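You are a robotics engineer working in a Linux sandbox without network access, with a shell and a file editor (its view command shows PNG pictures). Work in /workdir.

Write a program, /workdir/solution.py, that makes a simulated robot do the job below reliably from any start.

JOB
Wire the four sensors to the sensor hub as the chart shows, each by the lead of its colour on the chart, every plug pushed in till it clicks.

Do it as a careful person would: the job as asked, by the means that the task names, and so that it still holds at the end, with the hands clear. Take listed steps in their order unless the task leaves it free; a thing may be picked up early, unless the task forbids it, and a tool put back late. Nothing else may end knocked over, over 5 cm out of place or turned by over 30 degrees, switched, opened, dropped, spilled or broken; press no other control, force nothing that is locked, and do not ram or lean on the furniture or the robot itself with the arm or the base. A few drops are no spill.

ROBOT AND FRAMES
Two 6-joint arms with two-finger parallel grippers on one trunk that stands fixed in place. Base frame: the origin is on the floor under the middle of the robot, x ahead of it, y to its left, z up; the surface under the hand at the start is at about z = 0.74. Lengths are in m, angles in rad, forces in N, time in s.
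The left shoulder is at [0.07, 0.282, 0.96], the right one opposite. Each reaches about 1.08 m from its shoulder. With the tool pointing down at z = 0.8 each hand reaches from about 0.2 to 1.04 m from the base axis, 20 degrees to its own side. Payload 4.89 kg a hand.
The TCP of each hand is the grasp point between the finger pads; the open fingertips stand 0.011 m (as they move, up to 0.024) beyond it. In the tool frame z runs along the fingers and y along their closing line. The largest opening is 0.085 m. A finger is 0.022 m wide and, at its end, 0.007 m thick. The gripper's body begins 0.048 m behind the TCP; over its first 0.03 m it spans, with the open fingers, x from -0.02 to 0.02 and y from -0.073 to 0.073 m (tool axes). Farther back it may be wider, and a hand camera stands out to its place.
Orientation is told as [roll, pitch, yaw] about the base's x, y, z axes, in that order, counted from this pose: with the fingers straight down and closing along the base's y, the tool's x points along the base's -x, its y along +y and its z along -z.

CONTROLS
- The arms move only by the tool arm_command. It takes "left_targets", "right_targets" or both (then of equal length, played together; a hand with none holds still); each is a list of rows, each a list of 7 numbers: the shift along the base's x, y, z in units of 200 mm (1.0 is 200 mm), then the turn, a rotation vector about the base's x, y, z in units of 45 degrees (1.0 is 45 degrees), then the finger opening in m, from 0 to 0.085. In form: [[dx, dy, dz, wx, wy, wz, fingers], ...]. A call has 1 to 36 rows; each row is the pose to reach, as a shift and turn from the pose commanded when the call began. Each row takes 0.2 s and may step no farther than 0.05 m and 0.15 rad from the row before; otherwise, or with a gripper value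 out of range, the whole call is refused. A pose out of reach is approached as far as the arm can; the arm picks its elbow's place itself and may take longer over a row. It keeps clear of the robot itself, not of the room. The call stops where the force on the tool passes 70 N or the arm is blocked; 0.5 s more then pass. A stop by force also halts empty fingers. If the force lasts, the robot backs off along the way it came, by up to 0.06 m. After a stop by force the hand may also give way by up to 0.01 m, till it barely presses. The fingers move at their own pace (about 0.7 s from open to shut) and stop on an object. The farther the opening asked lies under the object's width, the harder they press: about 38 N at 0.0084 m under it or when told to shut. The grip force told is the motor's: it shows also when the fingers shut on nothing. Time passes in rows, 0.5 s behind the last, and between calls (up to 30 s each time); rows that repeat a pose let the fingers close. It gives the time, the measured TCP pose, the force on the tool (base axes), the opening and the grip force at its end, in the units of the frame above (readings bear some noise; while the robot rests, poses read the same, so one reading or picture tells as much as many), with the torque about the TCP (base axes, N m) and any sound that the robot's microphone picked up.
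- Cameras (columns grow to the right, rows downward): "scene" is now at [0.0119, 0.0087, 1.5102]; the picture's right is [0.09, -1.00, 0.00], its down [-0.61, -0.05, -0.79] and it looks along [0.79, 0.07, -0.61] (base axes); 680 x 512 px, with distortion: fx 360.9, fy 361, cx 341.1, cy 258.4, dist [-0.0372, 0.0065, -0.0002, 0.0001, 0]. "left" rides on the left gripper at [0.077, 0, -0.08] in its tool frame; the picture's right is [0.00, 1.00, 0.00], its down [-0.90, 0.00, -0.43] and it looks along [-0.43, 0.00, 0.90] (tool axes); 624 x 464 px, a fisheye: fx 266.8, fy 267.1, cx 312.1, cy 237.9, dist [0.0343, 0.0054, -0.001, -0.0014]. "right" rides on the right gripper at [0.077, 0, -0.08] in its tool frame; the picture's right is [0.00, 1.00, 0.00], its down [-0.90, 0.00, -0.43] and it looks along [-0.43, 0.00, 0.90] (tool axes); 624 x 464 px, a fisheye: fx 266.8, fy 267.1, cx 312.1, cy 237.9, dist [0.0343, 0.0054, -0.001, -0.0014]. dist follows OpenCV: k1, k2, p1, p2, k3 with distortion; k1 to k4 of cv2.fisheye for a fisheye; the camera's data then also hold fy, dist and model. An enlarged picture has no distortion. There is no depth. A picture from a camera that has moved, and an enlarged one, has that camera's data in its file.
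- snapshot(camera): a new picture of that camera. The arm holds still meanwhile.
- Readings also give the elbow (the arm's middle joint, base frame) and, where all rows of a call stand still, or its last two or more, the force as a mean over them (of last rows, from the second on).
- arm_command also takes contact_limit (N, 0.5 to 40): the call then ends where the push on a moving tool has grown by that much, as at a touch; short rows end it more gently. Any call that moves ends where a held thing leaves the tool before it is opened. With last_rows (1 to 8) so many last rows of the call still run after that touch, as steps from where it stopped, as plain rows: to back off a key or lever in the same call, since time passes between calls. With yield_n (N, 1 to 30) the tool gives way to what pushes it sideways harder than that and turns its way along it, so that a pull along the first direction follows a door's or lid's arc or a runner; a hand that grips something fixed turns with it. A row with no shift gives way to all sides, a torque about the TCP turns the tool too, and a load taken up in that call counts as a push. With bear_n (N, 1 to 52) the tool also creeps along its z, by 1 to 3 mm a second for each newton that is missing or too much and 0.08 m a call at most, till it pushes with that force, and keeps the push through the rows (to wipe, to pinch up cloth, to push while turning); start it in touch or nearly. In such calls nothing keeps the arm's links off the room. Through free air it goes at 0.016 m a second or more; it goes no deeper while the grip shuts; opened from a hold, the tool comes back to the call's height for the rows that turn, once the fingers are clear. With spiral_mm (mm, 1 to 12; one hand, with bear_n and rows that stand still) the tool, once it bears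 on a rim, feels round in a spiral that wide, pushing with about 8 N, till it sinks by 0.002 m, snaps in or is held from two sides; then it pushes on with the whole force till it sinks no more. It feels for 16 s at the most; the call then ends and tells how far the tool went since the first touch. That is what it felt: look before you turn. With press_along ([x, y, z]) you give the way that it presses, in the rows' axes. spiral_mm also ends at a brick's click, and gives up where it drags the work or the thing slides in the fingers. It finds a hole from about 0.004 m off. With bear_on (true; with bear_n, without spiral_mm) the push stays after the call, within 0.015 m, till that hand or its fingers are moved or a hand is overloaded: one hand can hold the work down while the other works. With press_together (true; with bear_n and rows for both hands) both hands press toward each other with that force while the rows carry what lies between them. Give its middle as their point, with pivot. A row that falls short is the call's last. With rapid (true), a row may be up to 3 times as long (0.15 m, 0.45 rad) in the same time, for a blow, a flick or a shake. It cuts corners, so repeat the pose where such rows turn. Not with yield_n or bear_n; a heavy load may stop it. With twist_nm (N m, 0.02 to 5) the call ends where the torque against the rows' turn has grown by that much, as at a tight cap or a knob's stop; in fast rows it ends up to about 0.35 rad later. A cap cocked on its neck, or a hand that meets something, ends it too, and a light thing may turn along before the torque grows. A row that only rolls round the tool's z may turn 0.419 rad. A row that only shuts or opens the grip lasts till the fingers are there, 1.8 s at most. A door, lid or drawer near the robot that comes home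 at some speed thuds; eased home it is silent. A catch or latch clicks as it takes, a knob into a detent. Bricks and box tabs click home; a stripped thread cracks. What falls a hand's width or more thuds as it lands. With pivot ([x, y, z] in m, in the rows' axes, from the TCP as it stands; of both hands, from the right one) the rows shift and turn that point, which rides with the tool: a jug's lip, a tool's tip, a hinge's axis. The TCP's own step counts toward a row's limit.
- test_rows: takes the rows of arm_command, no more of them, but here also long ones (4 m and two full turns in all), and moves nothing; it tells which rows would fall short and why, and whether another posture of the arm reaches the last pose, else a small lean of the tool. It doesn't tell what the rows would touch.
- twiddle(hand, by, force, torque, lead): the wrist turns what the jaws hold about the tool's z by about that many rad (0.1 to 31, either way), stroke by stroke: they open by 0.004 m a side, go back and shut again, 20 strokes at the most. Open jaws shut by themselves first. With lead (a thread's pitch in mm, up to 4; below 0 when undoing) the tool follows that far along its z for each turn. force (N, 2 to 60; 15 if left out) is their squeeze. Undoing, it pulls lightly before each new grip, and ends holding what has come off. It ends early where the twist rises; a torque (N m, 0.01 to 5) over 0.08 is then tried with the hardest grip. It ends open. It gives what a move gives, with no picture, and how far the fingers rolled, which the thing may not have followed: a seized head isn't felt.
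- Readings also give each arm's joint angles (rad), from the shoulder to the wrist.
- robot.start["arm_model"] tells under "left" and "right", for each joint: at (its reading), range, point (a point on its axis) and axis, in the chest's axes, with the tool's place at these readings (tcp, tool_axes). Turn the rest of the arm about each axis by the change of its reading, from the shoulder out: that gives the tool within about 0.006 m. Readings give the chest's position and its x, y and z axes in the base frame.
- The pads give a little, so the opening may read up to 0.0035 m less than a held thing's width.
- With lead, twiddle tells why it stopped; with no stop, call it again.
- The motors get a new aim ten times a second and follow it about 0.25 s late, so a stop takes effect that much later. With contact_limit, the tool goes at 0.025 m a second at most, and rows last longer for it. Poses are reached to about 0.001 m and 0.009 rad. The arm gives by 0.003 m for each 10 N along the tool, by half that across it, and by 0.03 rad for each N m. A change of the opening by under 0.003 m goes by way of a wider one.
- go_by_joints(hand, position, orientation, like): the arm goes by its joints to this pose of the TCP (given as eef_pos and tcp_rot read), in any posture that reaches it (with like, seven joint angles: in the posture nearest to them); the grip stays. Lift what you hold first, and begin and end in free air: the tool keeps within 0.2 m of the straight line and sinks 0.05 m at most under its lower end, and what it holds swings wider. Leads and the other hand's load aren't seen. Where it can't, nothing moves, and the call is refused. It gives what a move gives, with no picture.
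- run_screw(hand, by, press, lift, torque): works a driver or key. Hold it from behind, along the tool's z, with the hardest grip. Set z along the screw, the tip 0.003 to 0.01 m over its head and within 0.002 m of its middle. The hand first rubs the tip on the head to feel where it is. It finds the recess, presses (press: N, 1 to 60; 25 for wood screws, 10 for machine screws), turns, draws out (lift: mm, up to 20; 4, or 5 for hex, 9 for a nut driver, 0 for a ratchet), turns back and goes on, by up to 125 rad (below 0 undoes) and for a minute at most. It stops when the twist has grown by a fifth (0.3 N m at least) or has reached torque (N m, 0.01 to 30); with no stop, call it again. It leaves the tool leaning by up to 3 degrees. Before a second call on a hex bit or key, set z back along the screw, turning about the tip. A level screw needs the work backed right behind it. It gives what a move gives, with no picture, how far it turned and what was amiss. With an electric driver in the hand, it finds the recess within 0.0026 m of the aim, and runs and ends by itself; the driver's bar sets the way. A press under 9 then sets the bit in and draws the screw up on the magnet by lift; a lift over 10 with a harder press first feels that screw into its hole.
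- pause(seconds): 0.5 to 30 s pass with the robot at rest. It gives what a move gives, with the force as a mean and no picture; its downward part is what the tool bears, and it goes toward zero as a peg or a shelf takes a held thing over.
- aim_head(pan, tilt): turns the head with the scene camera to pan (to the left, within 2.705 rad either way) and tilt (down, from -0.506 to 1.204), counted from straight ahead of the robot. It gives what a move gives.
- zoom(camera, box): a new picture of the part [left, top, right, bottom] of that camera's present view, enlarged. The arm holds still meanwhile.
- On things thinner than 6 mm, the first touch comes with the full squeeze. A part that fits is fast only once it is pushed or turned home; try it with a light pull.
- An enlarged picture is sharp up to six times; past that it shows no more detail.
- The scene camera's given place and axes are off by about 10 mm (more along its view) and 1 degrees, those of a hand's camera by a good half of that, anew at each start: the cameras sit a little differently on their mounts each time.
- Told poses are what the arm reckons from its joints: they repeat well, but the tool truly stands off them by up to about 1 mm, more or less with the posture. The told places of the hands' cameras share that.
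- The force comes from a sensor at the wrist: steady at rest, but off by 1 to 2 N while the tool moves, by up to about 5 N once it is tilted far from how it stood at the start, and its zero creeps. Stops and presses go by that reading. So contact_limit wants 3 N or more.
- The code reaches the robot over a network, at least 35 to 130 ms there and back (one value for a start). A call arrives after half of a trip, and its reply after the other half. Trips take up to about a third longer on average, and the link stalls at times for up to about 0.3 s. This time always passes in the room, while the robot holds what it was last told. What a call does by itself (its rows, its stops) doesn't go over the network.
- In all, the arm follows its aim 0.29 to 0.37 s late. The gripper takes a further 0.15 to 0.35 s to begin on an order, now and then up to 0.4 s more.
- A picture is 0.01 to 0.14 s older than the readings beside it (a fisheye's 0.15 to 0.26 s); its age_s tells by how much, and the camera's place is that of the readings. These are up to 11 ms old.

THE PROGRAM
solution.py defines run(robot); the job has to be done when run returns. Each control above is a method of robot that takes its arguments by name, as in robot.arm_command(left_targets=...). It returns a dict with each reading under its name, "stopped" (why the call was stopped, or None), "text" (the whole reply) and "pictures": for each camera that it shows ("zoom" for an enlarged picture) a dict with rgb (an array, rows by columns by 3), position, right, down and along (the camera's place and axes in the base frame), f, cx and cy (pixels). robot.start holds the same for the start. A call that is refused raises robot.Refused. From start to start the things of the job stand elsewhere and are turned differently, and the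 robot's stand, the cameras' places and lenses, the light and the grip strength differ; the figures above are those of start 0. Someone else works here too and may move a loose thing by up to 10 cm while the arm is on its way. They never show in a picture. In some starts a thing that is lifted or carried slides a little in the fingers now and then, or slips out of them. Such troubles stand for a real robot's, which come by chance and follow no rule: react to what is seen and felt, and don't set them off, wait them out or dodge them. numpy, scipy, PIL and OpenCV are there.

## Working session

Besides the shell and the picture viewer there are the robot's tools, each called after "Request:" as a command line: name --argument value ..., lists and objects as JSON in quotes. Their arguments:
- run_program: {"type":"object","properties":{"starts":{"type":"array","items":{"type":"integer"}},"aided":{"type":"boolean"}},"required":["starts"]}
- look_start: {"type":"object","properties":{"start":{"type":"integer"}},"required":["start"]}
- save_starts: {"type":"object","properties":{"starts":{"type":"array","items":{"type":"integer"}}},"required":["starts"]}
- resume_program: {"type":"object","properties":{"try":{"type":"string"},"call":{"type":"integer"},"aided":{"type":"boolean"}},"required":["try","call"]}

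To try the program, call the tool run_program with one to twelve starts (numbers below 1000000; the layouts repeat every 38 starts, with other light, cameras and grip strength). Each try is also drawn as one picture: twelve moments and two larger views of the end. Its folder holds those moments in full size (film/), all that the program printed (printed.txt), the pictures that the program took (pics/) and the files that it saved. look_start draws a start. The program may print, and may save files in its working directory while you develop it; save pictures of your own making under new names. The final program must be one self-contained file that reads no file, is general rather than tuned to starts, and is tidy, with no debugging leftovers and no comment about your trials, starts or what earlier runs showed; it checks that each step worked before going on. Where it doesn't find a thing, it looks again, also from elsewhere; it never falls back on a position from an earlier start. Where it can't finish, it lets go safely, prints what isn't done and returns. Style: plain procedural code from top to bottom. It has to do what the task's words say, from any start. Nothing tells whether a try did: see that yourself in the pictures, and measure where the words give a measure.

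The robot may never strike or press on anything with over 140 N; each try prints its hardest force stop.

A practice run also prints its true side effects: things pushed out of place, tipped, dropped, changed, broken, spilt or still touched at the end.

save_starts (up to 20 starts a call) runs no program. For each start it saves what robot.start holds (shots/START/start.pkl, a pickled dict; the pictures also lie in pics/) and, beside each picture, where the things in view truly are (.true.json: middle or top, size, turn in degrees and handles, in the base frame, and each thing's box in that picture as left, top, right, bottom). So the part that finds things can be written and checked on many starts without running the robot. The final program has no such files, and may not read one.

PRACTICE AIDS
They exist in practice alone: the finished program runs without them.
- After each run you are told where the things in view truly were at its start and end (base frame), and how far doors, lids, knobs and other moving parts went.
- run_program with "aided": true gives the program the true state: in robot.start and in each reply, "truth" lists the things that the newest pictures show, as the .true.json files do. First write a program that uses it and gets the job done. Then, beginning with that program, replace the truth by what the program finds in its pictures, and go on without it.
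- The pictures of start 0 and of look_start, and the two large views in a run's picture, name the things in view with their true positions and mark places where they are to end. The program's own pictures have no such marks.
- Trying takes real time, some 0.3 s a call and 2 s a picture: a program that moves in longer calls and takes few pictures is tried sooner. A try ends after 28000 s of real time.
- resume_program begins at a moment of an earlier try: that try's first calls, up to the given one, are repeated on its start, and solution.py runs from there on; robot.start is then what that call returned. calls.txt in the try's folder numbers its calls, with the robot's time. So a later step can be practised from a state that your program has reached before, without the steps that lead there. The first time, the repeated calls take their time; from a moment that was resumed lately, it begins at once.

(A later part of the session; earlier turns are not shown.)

View /workdir/v/a.png

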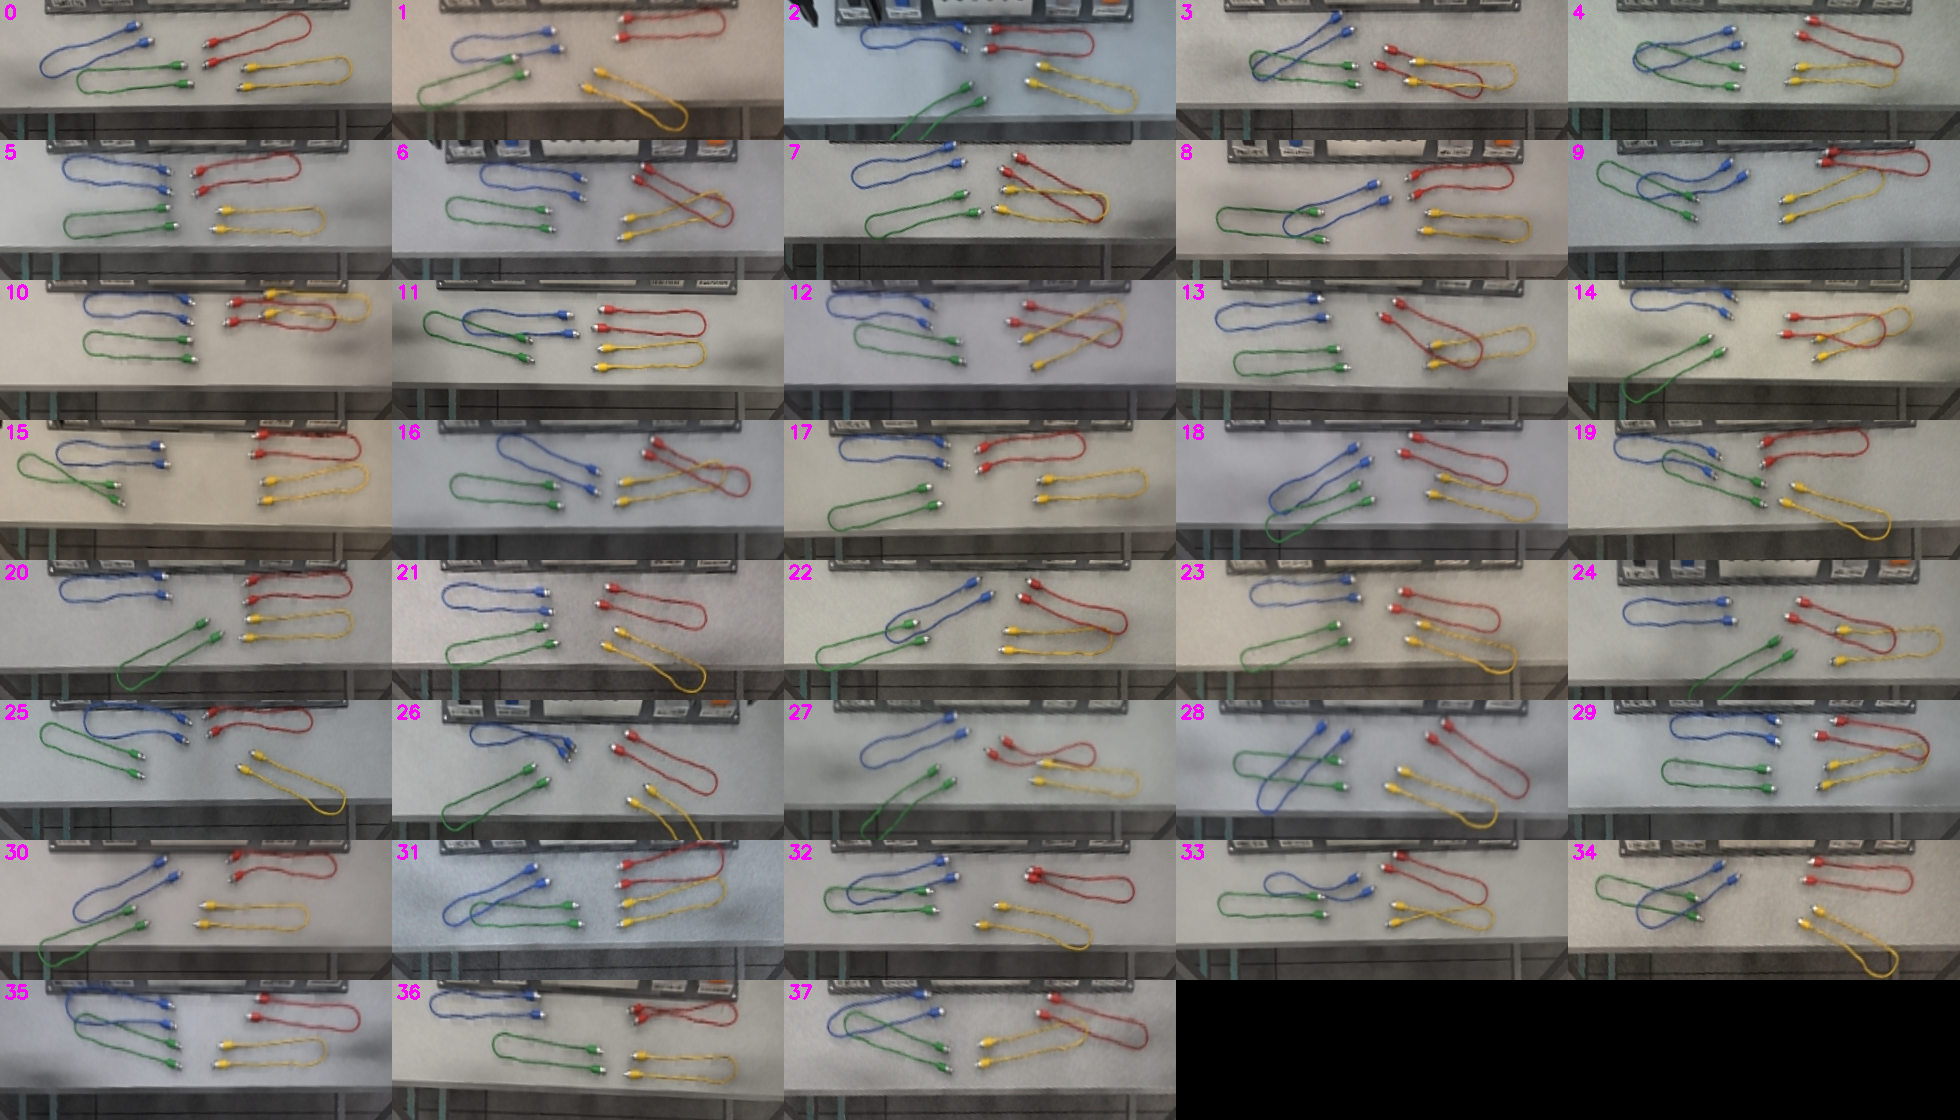

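```bash
cd /workdir && ls && ls dev && wc -l dev/p1.py dev/p2.py dev/p3.py dev/dbg.py && cat dev/p1.py
```

```text
__pycache__
dev
old
pics
runs
shots
solution.py
start0
v
ba.py
build.sh
col.py
common.py
dbg.py
dbg1.py
e1.py
e2.py
e3.py
ed.py
lg.sh
lib0.py
p1.py
p2.py
p3.py
prof.py
sv.py
t1.py
t10.py
t2.py
t3.py
t4.py
t5.py
t6.py
t7.py
t8.py
t9.py
tri.py
x1.py
  454 dev/p1.py
  186 dev/p2.py
  607 dev/p3.py
  111 dev/dbg.py
 1358 total
"""Wire the four sensors to the sensor hub as the chart shows.

The head camera finds the rail, reads the chart and surveys the leads.  Each hand camera is calibrated on the hub's
ports and then guides its hand: it measures the plug on the table, the plug in the fingers and the socket.
Lengths are in m and angles in rad.
"""
import itertools
import re

import cv2
import numpy as np
from scipy.optimize import least_squares
from scipy.spatial.transform import Rotation

# ---------------------------------------------------------------------------------------------------- the things

TABLE_Z = 0.74
UP = np.array([0.0, 0.0, 1.0])
HUES = {"red": (2, 11), "yellow": (50, 14), "green": (132, 25), "blue": (222, 14), "orange": (24, 9)}
COLOURS = ("red", "yellow", "green", "blue")

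# Rail frame: the origin lies between hub ports 3 and 4, x runs into the sockets, y to the left and z up.
SOCKET_HEIGHT = 0.054
PORTS = {"hub %d" % (k + 1): 0.09 - 0.036 * k for k in range(6)}
SENSORS = {"feed eye": 0.31, "mark sensor": 0.195, "heat probe": -0.195, "chain encoder": -0.31}
SOCKETS = {**PORTS, **SENSORS}
PORT_RADIUS, HOLE_RADIUS = 0.0103, 0.00315
FIXTURES = [  # boxes in the rail frame: lower and upper corner
    ((-0.012, -0.375, -0.06), (0.11, 0.375, -0.046)),  # base plate
    ((0.0, -0.123, -0.06), (0.10, 0.123, 0.05)),  # hub
    ((-0.001, 0.15, -0.06), (0.08, 0.355, -0.022)),  # left sensor blocks
    ((-0.001, -0.355, -0.06), (0.08, -0.15, -0.022)),  # right sensor blocks
    ((0.0, 0.296, -0.06), (0.05, 0.324, 0.036)),  # feed eye
    ((0.0, 0.179, -0.06), (0.08, 0.211, 0.044)),  # mark sensor
    ((0.0, -0.213, -0.06), (0.04, -0.177, 0.034)),  # heat probe
    ((0.014, -0.2, -0.06), (0.024, -0.19, 0.088)),  # its rod
    ((0.0, -0.337, -0.06), (0.08, -0.283, 0.034)),  # chain encoder
    ((0.08, -0.35, -0.06), (0.4, 0.35, 0.4)),  # the room that the chart may take
]
TABLE_FRONT, RAIL_END, TABLE_END = -0.238, 0.375, 0.65
INNER_LANE, OUTER_LANE = 0.45, 0.55  # where leads wait beside the rail

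# Plug: places along its axis, from the middle of the coloured barrel toward the pin.
BARREL_RADIUS, BARREL_END, COLLAR_END, PIN_END, RELIEF_END = 0.0078, 0.011, 0.019, 0.0283, -0.021
CABLE_RADIUS, LYING_Z = 0.0021, 0.008
HALF_LEAD = 0.277  # from the bend in a lead's middle to the tip of a pin

# ---------------------------------------------------------------------------------------------------- the robot

SIDE = {"left": 1.0, "right": -1.0}
TOOL_DOWN = np.diag([-1.0, 1.0, -1.0])
CAMERA_PLACE = np.array([0.077, 0.0, -0.08])
CAMERA_AXES = np.array([[0.0, 1.0, 0.0], [-0.9025, 0.0, -0.4307], [-0.4307, 0.0, 0.9025]])  # right, down, along
FINGERTIP = 0.024  # how far the nearly shut fingers reach beyond the TCP
WIDE_OPEN, READY_OPEN, RELEASE_OPEN, SHUT = 0.085, 0.04, 0.0225, 0.0
LEAN = 0.2  # how far the tool leans back from the sockets while it holds a level plug
HOVER = 0.11  # how far back along the fingers the hand stands to look at a plug
AWKWARD = 1.6  # a plug whose best grasp costs more than this is moved first
MOST_STEPS = 20


# ---------------------------------------------------------------------------------------------------- geometry

def unit(v):
    return v / np.linalg.norm(v, axis=-1, keepdims=True)


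def dot(a, b):
    return np.sum(a * b, axis=-1, keepdims=True)


def wrap(angle):
    return (angle + np.pi) % (2 * np.pi) - np.pi


def direction(heading, rise=0.0):
    heading, rise = np.broadcast_arrays(heading, rise)
    return np.stack([np.cos(heading) * np.cos(rise), np.sin(heading) * np.cos(rise), np.sin(rise)], -1)


def heading_of(v):
    return np.arctan2(v[1], v[0])


def tool_axes(heading, lean=0.0, roll=0.0):
    """The tool's axes when it faces `heading`, leans back toward its camera and then rolls about the heading."""
    return Rotation.from_euler("yxz", np.stack(np.broadcast_arrays(-lean, roll, heading), -1)).as_matrix() @ TOOL_DOWN


def rail_axes(rail):
    return Rotation.from_euler("z", rail[3]).as_matrix()


def from_rail(rail, points):
    return rail[:3] + np.asarray(points, float) @ rail_axes(rail).T


def to_rail(rail, points):
    return (np.asarray(points, float) - rail[:3]) @ rail_axes(rail)


def socket_place(rail, socket):
    return from_rail(rail, [0.0, SOCKETS[socket], 0.0])


def table_height(rail):
    return rail[2] - SOCKET_HEIGHT


def open_table(rail, points):
    """Which points lie in front of the rail or beside it, where loose leads may be."""
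    x, y, _ = np.moveaxis(to_rail(rail, points), -1, 0)
    return ((x < -0.005) | (np.abs(y) > RAIL_END + 0.012)) & (np.abs(y) < TABLE_END + 0.02)


# ---------------------------------------------------------------------------------------------------- moving

def take_note(job, reply):
    """Keep the newest readings, and the sounds of plugs that latch or come out."""
    job["now"] = reply
    job["sounds"] += re.findall("snap|pop", str(reply.get("heard", "")))
    return reply


def hand_pose(job, hand):
    turn = Rotation.from_euler("xyz", job["now"][hand + "_tcp_rot"]).as_matrix()
    return np.array(job["now"][hand + "_eef_pos"], float), turn @ TOOL_DOWN


def arm_heading(hand, point):
    """The heading of the arm's plane when its wrist stands over `point`."""
    out = point[:2] - [0.06, 0.42 * SIDE[hand]]
    return heading_of(out) + SIDE[hand] * np.arcsin(0.133 / max(np.linalg.norm(out), 0.2))


def tool_angles(hand, position, axes):
    """Roll, pitch and yaw of the tool, the yaw counted so that it never passes the wrist's end stop."""
    roll, pitch, yaw = Rotation.from_matrix(axes @ TOOL_DOWN).as_euler("xyz")
    heading = arm_heading(hand, position - 0.242 * axes[:, 2])
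    return np.array([roll, pitch, heading + wrap(yaw - heading)])


def in_reach(hand, position, axes):
    wrist = position - 0.242 * axes[:, 2]
    heading = arm_heading(hand, wrist)
    last_link = unit(np.cross(axes[:, 2], direction(heading + np.pi / 2)))
    shoulder = np.array([0.06, 0.42 * SIDE[hand], 0.96]) - 0.133 * SIDE[hand] * direction(heading + np.pi / 2)
    stretch = np.linalg.norm(wrist - 0.1 * last_link - shoulder)
    return 0.25 < stretch < 0.8 and abs(tool_angles(hand, position, axes)[2] - heading) < 2.95


def path_poses(hand, start, path, step):
    """The poses of single rows along straight lines through the poses of `path`."""
    poses = []
    for (p0, r0), (p1, r1) in zip([start] + path, path):
        a0, a1 = tool_angles(hand, p0, r0), tool_angles(hand, p1, r1)
        count = int(max(np.linalg.norm(p1 - p0) / step, np.linalg.norm(a1 - a0) / 0.125)) + 1
        for share in np.arange(1, count + 1) / count:
            poses.append((p0 + share * (p1 - p0), Rotation.from_euler("xyz", a0 + share * (a1 - a0)).as_matrix() @ TOOL_DOWN))
    return poses


def rows_for(start, poses, opening):
    return [[*map(float, (p - start[0]) / 0.2), *map(float, Rotation.from_matrix(r @ start[1].T).as_rotvec() / (np.pi / 4)),
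             float(opening)] for p, r in poses]


def without_swing(hand, start, poses):
    """The poses averaged twice over one second, the period of a hanging lead, so that they do not set it swinging."""
    values = np.array([np.r_[p, tool_angles(hand, p, r)] for p, r in [start] * 8 + poses + poses[-1:] * 8])
    values = np.array([np.convolve(column, np.convolve(np.ones(5), np.ones(5)) / 25, "valid") for column in values.T]).T
    return [(v[:3], Rotation.from_euler("xyz", v[3:]).as_matrix() @ TOOL_DOWN) for v in values]


def move(job, hand, path, opening, step=0.045, rest=0, smooth=False, **options):
    """Take a hand through the poses of `path` and rest there for some rows.  Tells whether nothing stopped it."""
    start = hand_pose(job, hand)
    poses = path_poses(hand, start, list(path), step)
    poses += poses[-1:] * rest
    for first in range(0, len(poses), 27):
        part = without_swing(hand, start, poses[first:first + 27]) if smooth else poses[first:first + 27]
        reply = take_note(job, job["robot"].arm_command(**{hand + "_targets": rows_for(start, part, opening)}, **options))
        if reply["stopped"]:
            return False
        start = part[-1]
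    return True


def park(job, hand):
    """Take an empty hand up and out to its own side, clear of the table and of the head camera's view."""
    position, axes = hand_pose(job, hand)
    home = np.array([0.4, 0.54 * SIDE[hand], 1.03])
    if np.linalg.norm(position - home) > 0.02:
        raised = np.array([position[0] - 0.02, position[1], max(position[2], 0.9)])
        move(job, hand, [(raised, axes), (home, tool_axes(0.0))], READY_OPEN)


# ---------------------------------------------------------------------------------------------------- pictures

def project(picture, points):
    """Pixel coordinates of points of the base frame."""
    offset = np.asarray(points, float) - picture["position"]
    x, y, z = offset @ picture["right"], offset @ picture["down"], offset @ picture["along"]
    if picture.get("model") == "fisheye":
        radius = np.hypot(x, y) + 1e-12
        angle = np.arctan2(radius, z)
        scale = angle * (1 + sum(k * angle ** (2 * n + 2) for n, k in enumerate(picture["dist"]))) / radius
    else:
        scale = 1 / np.maximum(z, 1e-3)
        if "dist" in picture:
            square = (x * x + y * y) * scale ** 2
            scale = scale * (1 + picture["dist"][0] * square + picture["dist"][1] * square ** 2)
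    return np.stack([picture["cx"] + picture["f"] * x * scale, picture["cy"] + picture.get("fy", picture["f"]) * y * scale], -1)


def on_plane(picture, pixel, point, normal):
    """Where the ray through a pixel of an enlarged picture meets a plane."""
    pixel = np.asarray(pixel, float)
    ray = (picture["along"] + picture["right"] * (pixel[..., :1] - picture["cx"]) / picture["f"]
           + picture["down"] * (pixel[..., 1:] - picture["cy"]) / picture["f"])
    return picture["position"] + ray * ((point - picture["position"]) @ normal) / dot(ray, normal)


def sample(picture, image, points, outside=0.0):
    """The values of `image`, which is laid out like `picture`, at points of the base frame."""
    pixels = project(picture, points).astype(np.float32)
    flat = pixels.reshape(-1, 2)
    padded = np.resize(flat, (-(-len(flat) // 512), 512, 2))
    values = cv2.remap(image, padded, None, cv2.INTER_LINEAR, borderValue=(outside,) * 4)
    return values.reshape(-1, *image.shape[2:])[:len(flat)].reshape(pixels.shape[:-1] + image.shape[2:])


def grid(origin, across, down, columns, rows):
    return origin + np.asarray(columns)[None, :, None] * across + np.asarray(rows)[:, None, None] * down


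def corrected(picture, fix):
    """The picture with its camera shifted and turned on its mount by `fix`."""
    axes = np.array([picture["right"], picture["down"], picture["along"]]).T
    right, down, along = (axes @ Rotation.from_rotvec(fix[3:]).as_matrix()).T
    return dict(picture, position=picture["position"] + axes @ fix[:3], right=right, down=down, along=along)


def add_colours(picture):
    """Add white-balanced planes: `grey`, and for each hue its strength (`tint`) and where it clearly is (`mask`)."""
    image = cv2.GaussianBlur(picture["rgb"].astype(np.float32), (0, 0), 0.7)
    pixels = image[::3, ::3].reshape(-1, 3)
    neutral = pixels[(np.ptp(pixels, axis=1) < 0.3 * pixels.max(1)) & (pixels.max(1) > 30) & (pixels.max(1) < 245)]
    if len(neutral) > 100:
        image /= np.median(neutral / neutral.mean(1, keepdims=True), 0)
    hue, saturation, value = cv2.split(cv2.cvtColor(image, cv2.COLOR_RGB2HSV))
    strength = np.maximum(value * (saturation - 0.1) - 1.5, 0)
    picture["grey"] = image.mean(2)
    picture["tint"], picture["mask"] = {}, {}
    for name, (middle, width) in HUES.items():
        off = np.abs((hue - middle + 180) % 360 - 180)
        picture["tint"][name] = strength * (off < width * 1.2)
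        picture["mask"][name] = ((off < width) & (saturation > 0.36) & (strength > 4)).astype(np.float32)
    return picture


def camera_now(job, camera):
    """The data of a camera where it now stands, without a picture."""
    if camera == "scene":
        return job["head"]
    position, axes = hand_pose(job, camera)
    right, down, along = CAMERA_AXES @ axes.T
    return dict(job["robot"].start["pictures"][camera], position=position + axes @ CAMERA_PLACE, right=right, down=down, along=along)


def look(job, camera, points, least=50):
    """An enlarged picture that shows the given points."""
    view = camera_now(job, camera)
    pixels = project(corrected(view, job["fix"][camera]), np.reshape(points, (-1, 3)))
    size = np.array(view["rgb"].shape[1::-1])
    half = np.clip(np.ptp(pixels, axis=0) / 2, least, size / 2 - 1)
    middle = np.clip((pixels.min(0) + pixels.max(0)) / 2, half, size - 1 - half)
    box = [int(v) for v in (*(middle - half), *(middle + half))]
    told = job["robot"].zoom(camera=camera, box=box)["pictures"]["zoom"]
    picture = add_colours(corrected(told, job["fix"][camera]))
    picture["told"] = {key: value for key, value in told.items() if key != "rgb"}
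    return picture


def look_around(job, camera, point, radius):
    view = camera_now(job, camera)
    sight = unit(point - view["position"])
    across = unit(np.cross(view["down"], sight))
    down = np.cross(sight, across)
    return look(job, camera, point + radius * np.array([across, -across, down, -down]))


def camera_pose(target, heading, lean, elevation, distance):
    """The tool pose whose camera sees `target` from that far, down the given elevation, along the heading."""
    axes = tool_axes(heading, lean)
    return target - distance * direction(heading, -elevation) - axes @ CAMERA_PLACE, axes


def peak(scores):
    """Column and row of the highest score, to a fraction of a cell."""
    row, column = np.unravel_index(np.argmax(scores), scores.shape)
    place = []
    for line, k in ((scores[row], column), (scores[:, column], row)):
        bend = line[k - 1] - 2 * line[k] + line[k + 1] if 0 < k < len(line) - 1 else 0
        place.append(k + (0.5 * (line[k - 1] - line[k + 1]) / bend if bend < 0 else 0))
    return np.array(place)


# ---------------------------------------------------------------------------------------------------- the rail

def guess_rails(picture):
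    """Rough poses of the rail, best first, from pairs of an orange and a blue block that stand the right way apart."""
    xs, ys = np.arange(0.6, 1.15, 0.004), np.arange(-0.7, 0.7, 0.004)
    points = grid(np.array([0, 0, TABLE_Z + 0.07]), np.array([1.0, 0, 0]), np.array([0, 1.0, 0]), xs, ys)
    blocks = {}
    for colour in ("orange", "blue"):
        density = cv2.GaussianBlur(sample(picture, picture["mask"][colour], points), (0, 0), (3.0))
        tops = (density == cv2.dilate(density, np.ones((15, 15), np.uint8))) & (density > 0.3)
        blocks[colour] = list(zip(points[tops], density[tops]))
    guesses = []
    for right, right_density in blocks["orange"]:
        for left, left_density in blocks["blue"]:
            span = SENSORS["mark sensor"] - SENSORS["chain encoder"]
            misfit, yaw = abs(np.linalg.norm(left - right) - span), wrap(heading_of(left - right) - np.pi / 2)
            if misfit < 0.06 and abs(yaw) < 0.7:
                middle = right - (left - right) * SENSORS["chain encoder"] / span - 0.02 * direction(yaw)
                guesses.append((10 * misfit - right_density - left_density, [*middle[:2], TABLE_Z + SOCKET_HEIGHT, yaw]))
    return [np.array(rail) for _, rail in sorted(guesses)]


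def face_points(rail, middle, half_width, half_height, cell):
    """A grid on the plane of the sockets around `middle`, as seen from the front."""
    columns, rows = round(half_width / cell), round(half_height / cell)
    return grid(middle, -rail_axes(rail)[:, 1], -UP, np.arange(-columns, columns + 1) * cell, np.arange(-rows, rows + 1) * cell)


def find_circle(picture, rail, middle, radius, reach):
    """The pixel at the middle of a dark disc with a light rim that lies near `middle` on the face, or None."""
    width = 0.0002 + 0.035 * radius
    cell = width * 0.6
    size = round((radius + 4 * width) / cell)
    points = face_points(rail, middle, reach + size * cell, reach + size * cell, cell)
    patch = np.log(sample(picture, picture["grey"], points, np.nan) + 15)
    if np.isnan(patch).mean() > 0.5:
        return None
    patch = np.nan_to_num(patch, nan=float(np.nanmin(patch)))
    x, y = np.meshgrid(*[np.arange(-size, size + 1) * cell] * 2)
    rim, core = (np.exp(-0.5 * ((np.hypot(x, y) - radius - side * 1.3 * width) / width) ** 2) for side in (1, -1))
    sector = np.floor((np.arctan2(y, x) + np.pi / 8) / (np.pi / 4)) % 8
    answers = []
    for k in range(8):
        kernel = rim * (sector == k) / rim[sector == k].sum() - core * (sector == k) / core[sector == k].sum()
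        answers.append(cv2.filter2D(patch, -1, kernel.astype(np.float32))[size:-size, size:-size])
    answers = np.sort(answers, axis=0)
    all_round = answers[:4].mean(0)
    if all_round.max() < 0.05:
        return None
    column, row = peak(answers.mean(0) - 0.5 * (all_round < 0.5 * all_round.max())) + size
    return project(picture, points[0, 0] + column * (points[0, 1] - points[0, 0]) + row * (points[1, 0] - points[0, 0]))


def find_ports(picture, rail, doubt):
    """The pixels of the hub's six ports, by name, when the rail stands within `doubt` of the given pose."""
    x, y = np.meshgrid(np.arange(-112, 113), np.arange(-12, 18))
    pattern = np.min([np.hypot(x + 1000 * place, y) for place in PORTS.values()], axis=0) > 1000 * PORT_RADIUS
    pattern = cv2.GaussianBlur(pattern.astype(np.float32), (0, 0), 1.0)
    best = (0.5, None)
    for depth in np.arange(-doubt, doubt + 1e-6, 0.005):
        for turn in (-0.04, -0.02, 0.0, 0.02, 0.04):
            trial = np.r_[from_rail(rail, [depth, 0, 0]), rail[3] + turn]
            points = face_points(trial, trial[:3], 0.115 + doubt, 0.025 + 1.5 * doubt, 0.001)
            scores = cv2.matchTemplate(sample(picture, picture["grey"], points), pattern, cv2.TM_CCOEFF_NORMED)
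            if scores.max() > best[0]:
                row, column = np.unravel_index(np.argmax(scores), scores.shape)
                best = (scores.max(), np.r_[points[row + 12, column + 112], trial[3]])
    if best[1] is None:
        return {}
    found = {port: find_circle(picture, best[1], socket_place(best[1], port), PORT_RADIUS, 0.005) for port in PORTS}
    return {port: pixel for port, pixel in found.items() if pixel is not None}


def fit_rail(sightings, rail, rail_doubt, mount_doubt):
    """The rail's pose and the camera's error on its mount that explain sightings (camera data, socket, pixel)."""
    def misses(x):
        result = []
        for told, socket, pixel in sightings:
            place = socket_place(x[:4], socket)
            result.extend((project(corrected(told, x[4:]), place) - pixel) * np.linalg.norm(place - told["position"]) / told["f"])
        return np.array(result)

    def residuals(x):
        scaled = misses(x) / 0.0003
        return np.r_[scaled / (1 + scaled ** 2 / 4) ** 0.25, (x[:4] - rail) / rail_doubt, x[4:] / np.repeat(mount_doubt, 3)]

    x = least_squares(residuals, np.r_[rail, np.zeros(6)], x_scale=0.01).x
    return x[:4], x[4:], np.percentile(np.abs(misses(x)), 90)


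def hub_points(rail, margin):
    return from_rail(rail, [[0, y * (0.11 + margin), z * (0.03 + margin)] for y in (-1, 1) for z in (-1, 1)])


def find_rail_and_chart(job):
    """Find the rail and read the chart with the head camera, turning the head if need be.  Gives the wiring or None."""
    for pan, tilt in ((0.0, 0.72), (0.3, 0.65), (-0.3, 0.65), (0.0, 0.55), (0.0, 0.85)):
        take_note(job, job["robot"].aim_head(pan=pan, tilt=tilt))
        take_note(job, job["robot"].pause(seconds=0.5))
        job["head"] = job["robot"].snapshot(camera="scene")["pictures"]["scene"]
        for guess in guess_rails(add_colours(dict(job["head"])))[:3]:
            hub = look(job, "scene", hub_points(guess, 0.05))
            job["head sightings"] = [(hub["told"], port, pixel) for port, pixel in find_ports(hub, guess, 0.035).items()]
            if len(job["head sightings"]) < len(PORTS):
                continue
            rail, fix, miss = fit_rail(job["head sightings"], guess, [0.1, 0.1, 1e-4, 0.02], [0.006, 0.01])
            chart = look(job, "scene", from_rail(rail, [[0.1, y, z] for y in (-0.38, 0.38) for z in (0.0, 0.32)]))
            wiring = read_chart(chart, corrected(hub, fix), rail) if miss < 0.002 else None
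            if wiring:
                job["rail"]["scene"] = rail
                return wiring
    return None


def calibrate_hand(job, hand):
    """Look at the sockets from several sides, to learn where the rail stands and how the hand's camera sits."""
    side = SIDE[hand]
    outer = "feed eye" if hand == "left" else "chain encoder"
    rail = prior = job["rail"]["scene"].copy()
    sightings, doubt = [], 0.04
    views = [(None, -0.1, 0.6, 0.29), (None, -0.65, 0.4, 0.22), (outer, 0.0, 0.6, 0.2), (None, 0.5, 0.65, 0.24),
             (None, -0.2, 0.95, 0.22), (None, -0.35, 0.55, 0.32), (None, 0.2, 0.5, 0.26), (outer, -0.3, 0.7, 0.18)]
    good = 0
    for socket, turn, elevation, distance in views:
        target = socket_place(rail, socket) if socket else rail[:3]
        pose = camera_pose(target, rail[3] + side * turn, np.pi / 2 - 0.42 - elevation, elevation, distance)
        if not in_reach(hand, *pose) or (doubt > 0.02 and distance < 0.25):
            continue
        move(job, hand, [pose], WIDE_OPEN, rest=2)
        if socket:
            picture = look_around(job, hand, target, 0.03)
            found = {socket: find_circle(picture, rail, target, HOLE_RADIUS, 0.01)}
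        else:
            picture = look(job, hand, hub_points(rail, doubt * 0.7))
            found = find_ports(picture, rail, doubt)
        found = [(picture["told"], name, pixel) for name, pixel in found.items() if pixel is not None]
        if len(found) >= (1 if socket else 5):
            fitted, fix, miss = fit_rail(sightings + found, prior, [0.05, 0.05, 0.001, 0.05], [0.004, 0.008])
            if miss < 0.0012:
                sightings, rail, job["fix"][hand], doubt, good = sightings + found, fitted, fix, 0.015, good + 1
        if good == 5:
            break
    job["rail"][hand] = rail
    park(job, hand)
    return good >= 3
```

```bash
cd /workdir && cat dev/p2.py
```

```text
# ---------------------------------------------------------------------------------------------------- the chart

def find_bars(picture, rail):
    """The two ends of each lead drawn on the chart, as pixels, by colour."""
    bars = {}
    for colour in COLOURS:
        mask = cv2.morphologyEx(picture["mask"][colour].astype(np.uint8), cv2.MORPH_CLOSE, np.ones((5, 7), np.uint8))
        count, labels, stats, middles = cv2.connectedComponentsWithStats(mask)
        for k in sorted(range(1, count), key=lambda k: stats[k, cv2.CC_STAT_AREA]):
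            if stats[k, cv2.CC_STAT_WIDTH] < 50 or on_plane(picture, middles[k], rail[:3], direction(rail[3]))[2] < rail[2] + 0.05:
                continue
            pixels = np.argwhere(labels == k)[:, ::-1] - middles[k]
            along = np.linalg.svd(pixels, full_matrices=False)[2][0]
            along *= np.sign(along[0])
            lengths, widths = pixels @ along, pixels @ [-along[1], along[0]]
            if 5 < np.ptp(lengths) / (np.ptp(widths) + 1) < 13:
                bars[colour] = middles[k] + np.outer([lengths.min(), lengths.max()], along)
    return bars


def last_glyph(patch):
    """The rightmost dark character of a grey patch, scaled to a standard size, and its aspect; or None."""
    paper, ink = np.percentile(patch, (80, 2))
    stats = cv2.connectedComponentsWithStats((patch < (paper + ink) / 2).astype(np.uint8))[2]
    inner = [box for box in stats[1:, :4] if box[3] > 0.3 * len(patch) and box[2] > 0.15 * box[3] and min(box[:2]) > 0
             and box[0] + box[2] < patch.shape[1] and box[1] + box[3] < len(patch)]
    if not inner or paper < 1.3 * ink:
        return None
    x, y, width, height = max(inner, key=lambda box: box[0])
    glyph = cv2.resize(patch[y:y + height, x:x + width], (14, 24), interpolation=cv2.INTER_AREA)
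    return unit((glyph - glyph.mean()).ravel()), width / height


def read_chart(picture, hub_picture, rail):
    """For each colour of lead the hub port and the sensor that the chart gives it, or None.

    A sensor is known by the colour of its symbol, and a port's number by its likeness to the numbers on the hub."""
    bars = find_bars(picture, rail)
    if len(bars) < len(COLOURS):
        return None
    order = sorted(bars, key=lambda colour: bars[colour][0, 1])
    flat_ends = np.array([[x, 130.0 * row + 70] for row in range(len(order)) for x in (330, 670)])
    mapping = cv2.findHomography(np.concatenate([bars[colour] for colour in order]), flat_ends)[0]
    if mapping is None:
        return None
    grey, blue, orange = (cv2.warpPerspective(plane, mapping, (940, 540))
                          for plane in (picture["grey"], picture["mask"]["blue"], picture["mask"]["orange"]))
    places = [face_points(rail, socket_place(rail, port) + 0.0215 * UP, 0.013, 0.0125, 0.0003) for port in PORTS]
    numbers = [last_glyph(sample(hub_picture, hub_picture["grey"], points)) for points in places]
    glyphs = [last_glyph(grey[130 * row + 15:130 * row + 105, 700:895]) for row in range(len(order))]
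    if any(glyph is None for glyph in numbers + glyphs):
        return None
    likeness = np.array([[shape @ other - 0.3 * abs(np.log(aspect / other_aspect)) for other, other_aspect in numbers]
                         for shape, aspect in glyphs])
    symbols = []  # for each row, how well its symbol suits the black, blue, grey and orange sensor
    for row in range(len(order)):
        inside = np.s_[130 * row + 45:130 * row + 80, 45:75]
        darkness = 1 - np.median(grey[inside]) / (np.percentile(grey[130 * row:130 * row + 130], 75) + 1)
        colourful = blue[inside].mean() + orange[inside].mean()
        symbols.append([darkness - colourful, blue[inside].mean(), 1 - darkness - colourful, orange[inside].mean()])
    ports, sensors = likeness.argmax(1), np.argmax(symbols, 1)
    if likeness.max(1).min() < 0.7 or len(set(ports)) < len(order) or len(set(sensors)) < len(order):
        return None
    return {colour: (list(PORTS)[port], list(SENSORS)[sensor]) for colour, port, sensor in zip(order, ports, sensors)}


# ---------------------------------------------------------------------------------------------------- seeing plugs

def on_plug(picture, middle, axis, places):
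    """Points of a plug, given as lengths along its axis, toward the camera and to the side."""
    sight = picture["position"] - middle
    facing = unit(sight - dot(sight, axis) * axis)
    frame = np.stack(np.broadcast_arrays(axis, facing, np.cross(axis, facing)), -2)
    return middle[..., None, :] + places @ frame


def round_plug(lengths, radius, degrees):
    return np.array([[t, radius * np.cos(a), radius * np.sin(a)] for t in lengths for a in np.radians(degrees)])


def plug_score(picture, colour, middle, axis):
    """How much the picture looks like a plug of that colour at each given pose: near 1 for a clear one.

    Where a lead of another colour shows, it may hide the plug, so that counts neither way."""
    def shares(places):
        return np.moveaxis(sample(picture, image, on_plug(picture, middle, axis, places)).mean(-2), -1, 0)

    others = np.max([picture["mask"][other] for other in COLOURS if other != colour], axis=0)
    image = cv2.GaussianBlur(np.dstack([picture["mask"][colour], cv2.dilate(others, None)]), (0, 0), 0.8)
    own, hidden = shares(round_plug((-0.008, -0.004, 0.0, 0.004, 0.009), BARREL_RADIUS, (-55, -18, 18, 55)))
    tail, tail_hidden = shares(round_plug((-0.015, -0.019, -0.023, -0.027), 0.001, (-90, 90)))
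    score = 1.3 * np.minimum(own + 0.7 * hidden, np.minimum(2 * own, 1)) + 0.4 * np.minimum(tail + 0.6 * tail_hidden, 1) - 0.7
    for weight, places in ((0.5, round_plug((-0.008, -0.003, 0.003, 0.008), 0.0102, (-90, 90))),
                           (0.2, round_plug((-0.018, -0.022), 0.008, (-90, 90))),
                           (0.4, round_plug((0.0135, 0.017), BARREL_RADIUS, (-50, 0, 50))),
                           (0.2, round_plug((0.024, 0.028), 0.001, (0,)))):
        score -= weight * shares(places)[0]
    return score


def top_view(picture, rail, middle, half_size, height):
    """A grid of millimetres at some height over the table around `middle`, and where each colour shows on it."""
    xs, ys = (np.arange(-half, half, 0.001) for half in half_size)
    points = grid(np.r_[middle[:2], table_height(rail) + height], np.array([1.0, 0, 0]), np.array([0, 1.0, 0]), xs, ys)
    masks = sample(picture, np.dstack([picture["mask"][colour] for colour in COLOURS]), points) * open_table(rail, points)[..., None]
    return points, dict(zip(COLOURS, np.moveaxis(masks, -1, 0)))


def find_plugs(picture, colour, points, mask):
    """The plugs of a colour that a top view shows: (score, middle, axis)."""
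    density = cv2.GaussianBlur(mask, (0, 0), 5.0)
    tops = (density == cv2.dilate(density, np.ones((13, 13), np.uint8))) & (density > 0.42)
    found = []
    for place in points[tops][np.argsort(-density[tops])][:10]:
        heading, score = 0.0, 0.0
        for shifts, turns in ((np.arange(-3, 4) * 0.003, np.arange(-12, 12) * np.pi / 12), (np.arange(-3, 4) * 0.0008, np.arange(-4, 5) * 0.04)):
            x, y, turn = (v.ravel() for v in np.meshgrid(shifts, shifts, heading + turns))
            places = place + np.stack([x, y, 0 * x], -1)
            scores = plug_score(picture, colour, places, direction(turn))
            place, heading, score = places[scores.argmax()], turn[scores.argmax()], scores.max()
        if score > 0.5:
            found.append((score, place, direction(heading)))
    return distinct(found)


def distinct(plugs):
    """The best of every group of findings that lie on the same spot."""
    kept = []
    for plug in sorted(plugs, key=lambda plug: -plug[0]):
        if all(np.linalg.norm(plug[1] - other[1]) > 0.012 for other in kept):
            kept.append(plug)
    return kept


def plug_outline(picture, middle, axis, held):
    """Points on the outline of a plug's coloured part, and the ways they face.  The fingers hide a held plug's sides."""
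    near_side = np.sign(dot(picture["position"] - middle, axis).mean())
    barrel = round_plug(np.linspace(-0.008, 0.009, 7), BARREL_RADIUS, (-90, 90))
    relief = [round_plug([length], 0.0029 + 0.17 * (length - RELIEF_END), (-90, 90)) for length in (-0.02, -0.018, -0.016)]
    sides = np.zeros((0, 3)) if held else np.concatenate([barrel, *relief])
    front = round_plug([BARREL_END], BARREL_RADIUS, np.linspace(-66, 66, 13))
    back = round_plug([0.002 - BARREL_END], BARREL_RADIUS - 0.002, (-68, -60, -52, -44, -36, 36, 44, 52, 60, 68)) * [1, near_side, 1]
    tangents = np.r_[sides * 0 + [1, 0, 0], np.cross([1, 0, 0], np.r_[front, back])]
    points = on_plug(picture, middle, axis, np.r_[sides, front, back])
    normals = unit(np.cross(on_plug(picture, middle, axis, tangents) - middle[..., None, :], points - picture["position"]))
    normals *= np.sign(dot(normals, points - middle[..., None, :]))
    points[..., -len(back):, :] += 0.002 * normals[..., -len(back):, :]
    return points, normals


def fit_plug(picture, colour, middle, axis, doubts, frame=np.eye(3), held=False):
    """Move a plug's pose till its outline lies on the picture's edges.  Gives the pose and the share of it that fits.

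    `doubts` tells how far the pose may be off: along the axes of `frame`, then in turns about them."""
    def pose(x):
        return middle + (x[..., :3] * doubts[:3]) @ frame.T, Rotation.from_rotvec((x[..., 3:] * doubts[3:]) @ frame.T).apply(axis)

    def misses(x):
        points, normals = plug_outline(picture, *pose(x), held)
        return dot(points - edges, normals)[:, 0]

    def residuals(x):
        scaled = misses(x) / (reach / 6)
        return np.r_[weights * scaled / (1 + scaled ** 2) ** 0.35, x]

    x = np.zeros(6)
    if held:
        trials = np.zeros((33 * 33 * 13, 6))
        trials[:, [0, 2, 4]] = np.stack(np.meshgrid(*[np.linspace(-4, 4, n) for n in (33, 33, 13)]), -1).reshape(-1, 3)
        points, normals = plug_outline(picture, *pose(trials), held)
        inside, outside = (sample(picture, picture["tint"][colour], points + side * 0.0007 * normals) for side in (-1, 1))
        contrast = (inside - outside) / (inside + outside + 0.2 * inside.max() + 1)
        x = trials[np.argmax(contrast.mean(1) - 0.004 * (trials ** 2).sum(1))]
    for reach in (0.0025, 0.0018, 0.0012, 0.0012)[held:]:
        points, normals = plug_outline(picture, *pose(x), held)
        steps = np.arange(-reach - 0.0004, reach + 0.0004, 0.0001)
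        profiles = cv2.blur(sample(picture, picture["tint"][colour], points[:, None] + normals[:, None] * steps[:, None]), (3, 1))
        drops = (profiles[:, :-8] - profiles[:, 8:]) / (profiles.max(1, keepdims=True) + 0.25 * profiles.max() + 1)
        strongest = drops.max(1, keepdims=True)
        share = np.maximum(drops - 0.6 * strongest, 0) * (np.abs(np.arange(drops.shape[1]) - drops.argmax(1)[:, None]) < 7) + 1e-9
        edges = points + normals * (share @ steps[4:-4] / share.sum(1))[:, None]
        weights = np.clip(3 * (strongest[:, 0] - 0.1), 0, 1)
        x = least_squares(residuals, x, max_nfev=12, ftol=1e-3).x
    return *pose(x), np.mean(weights * (np.abs(misses(x)) < 0.0005))
```

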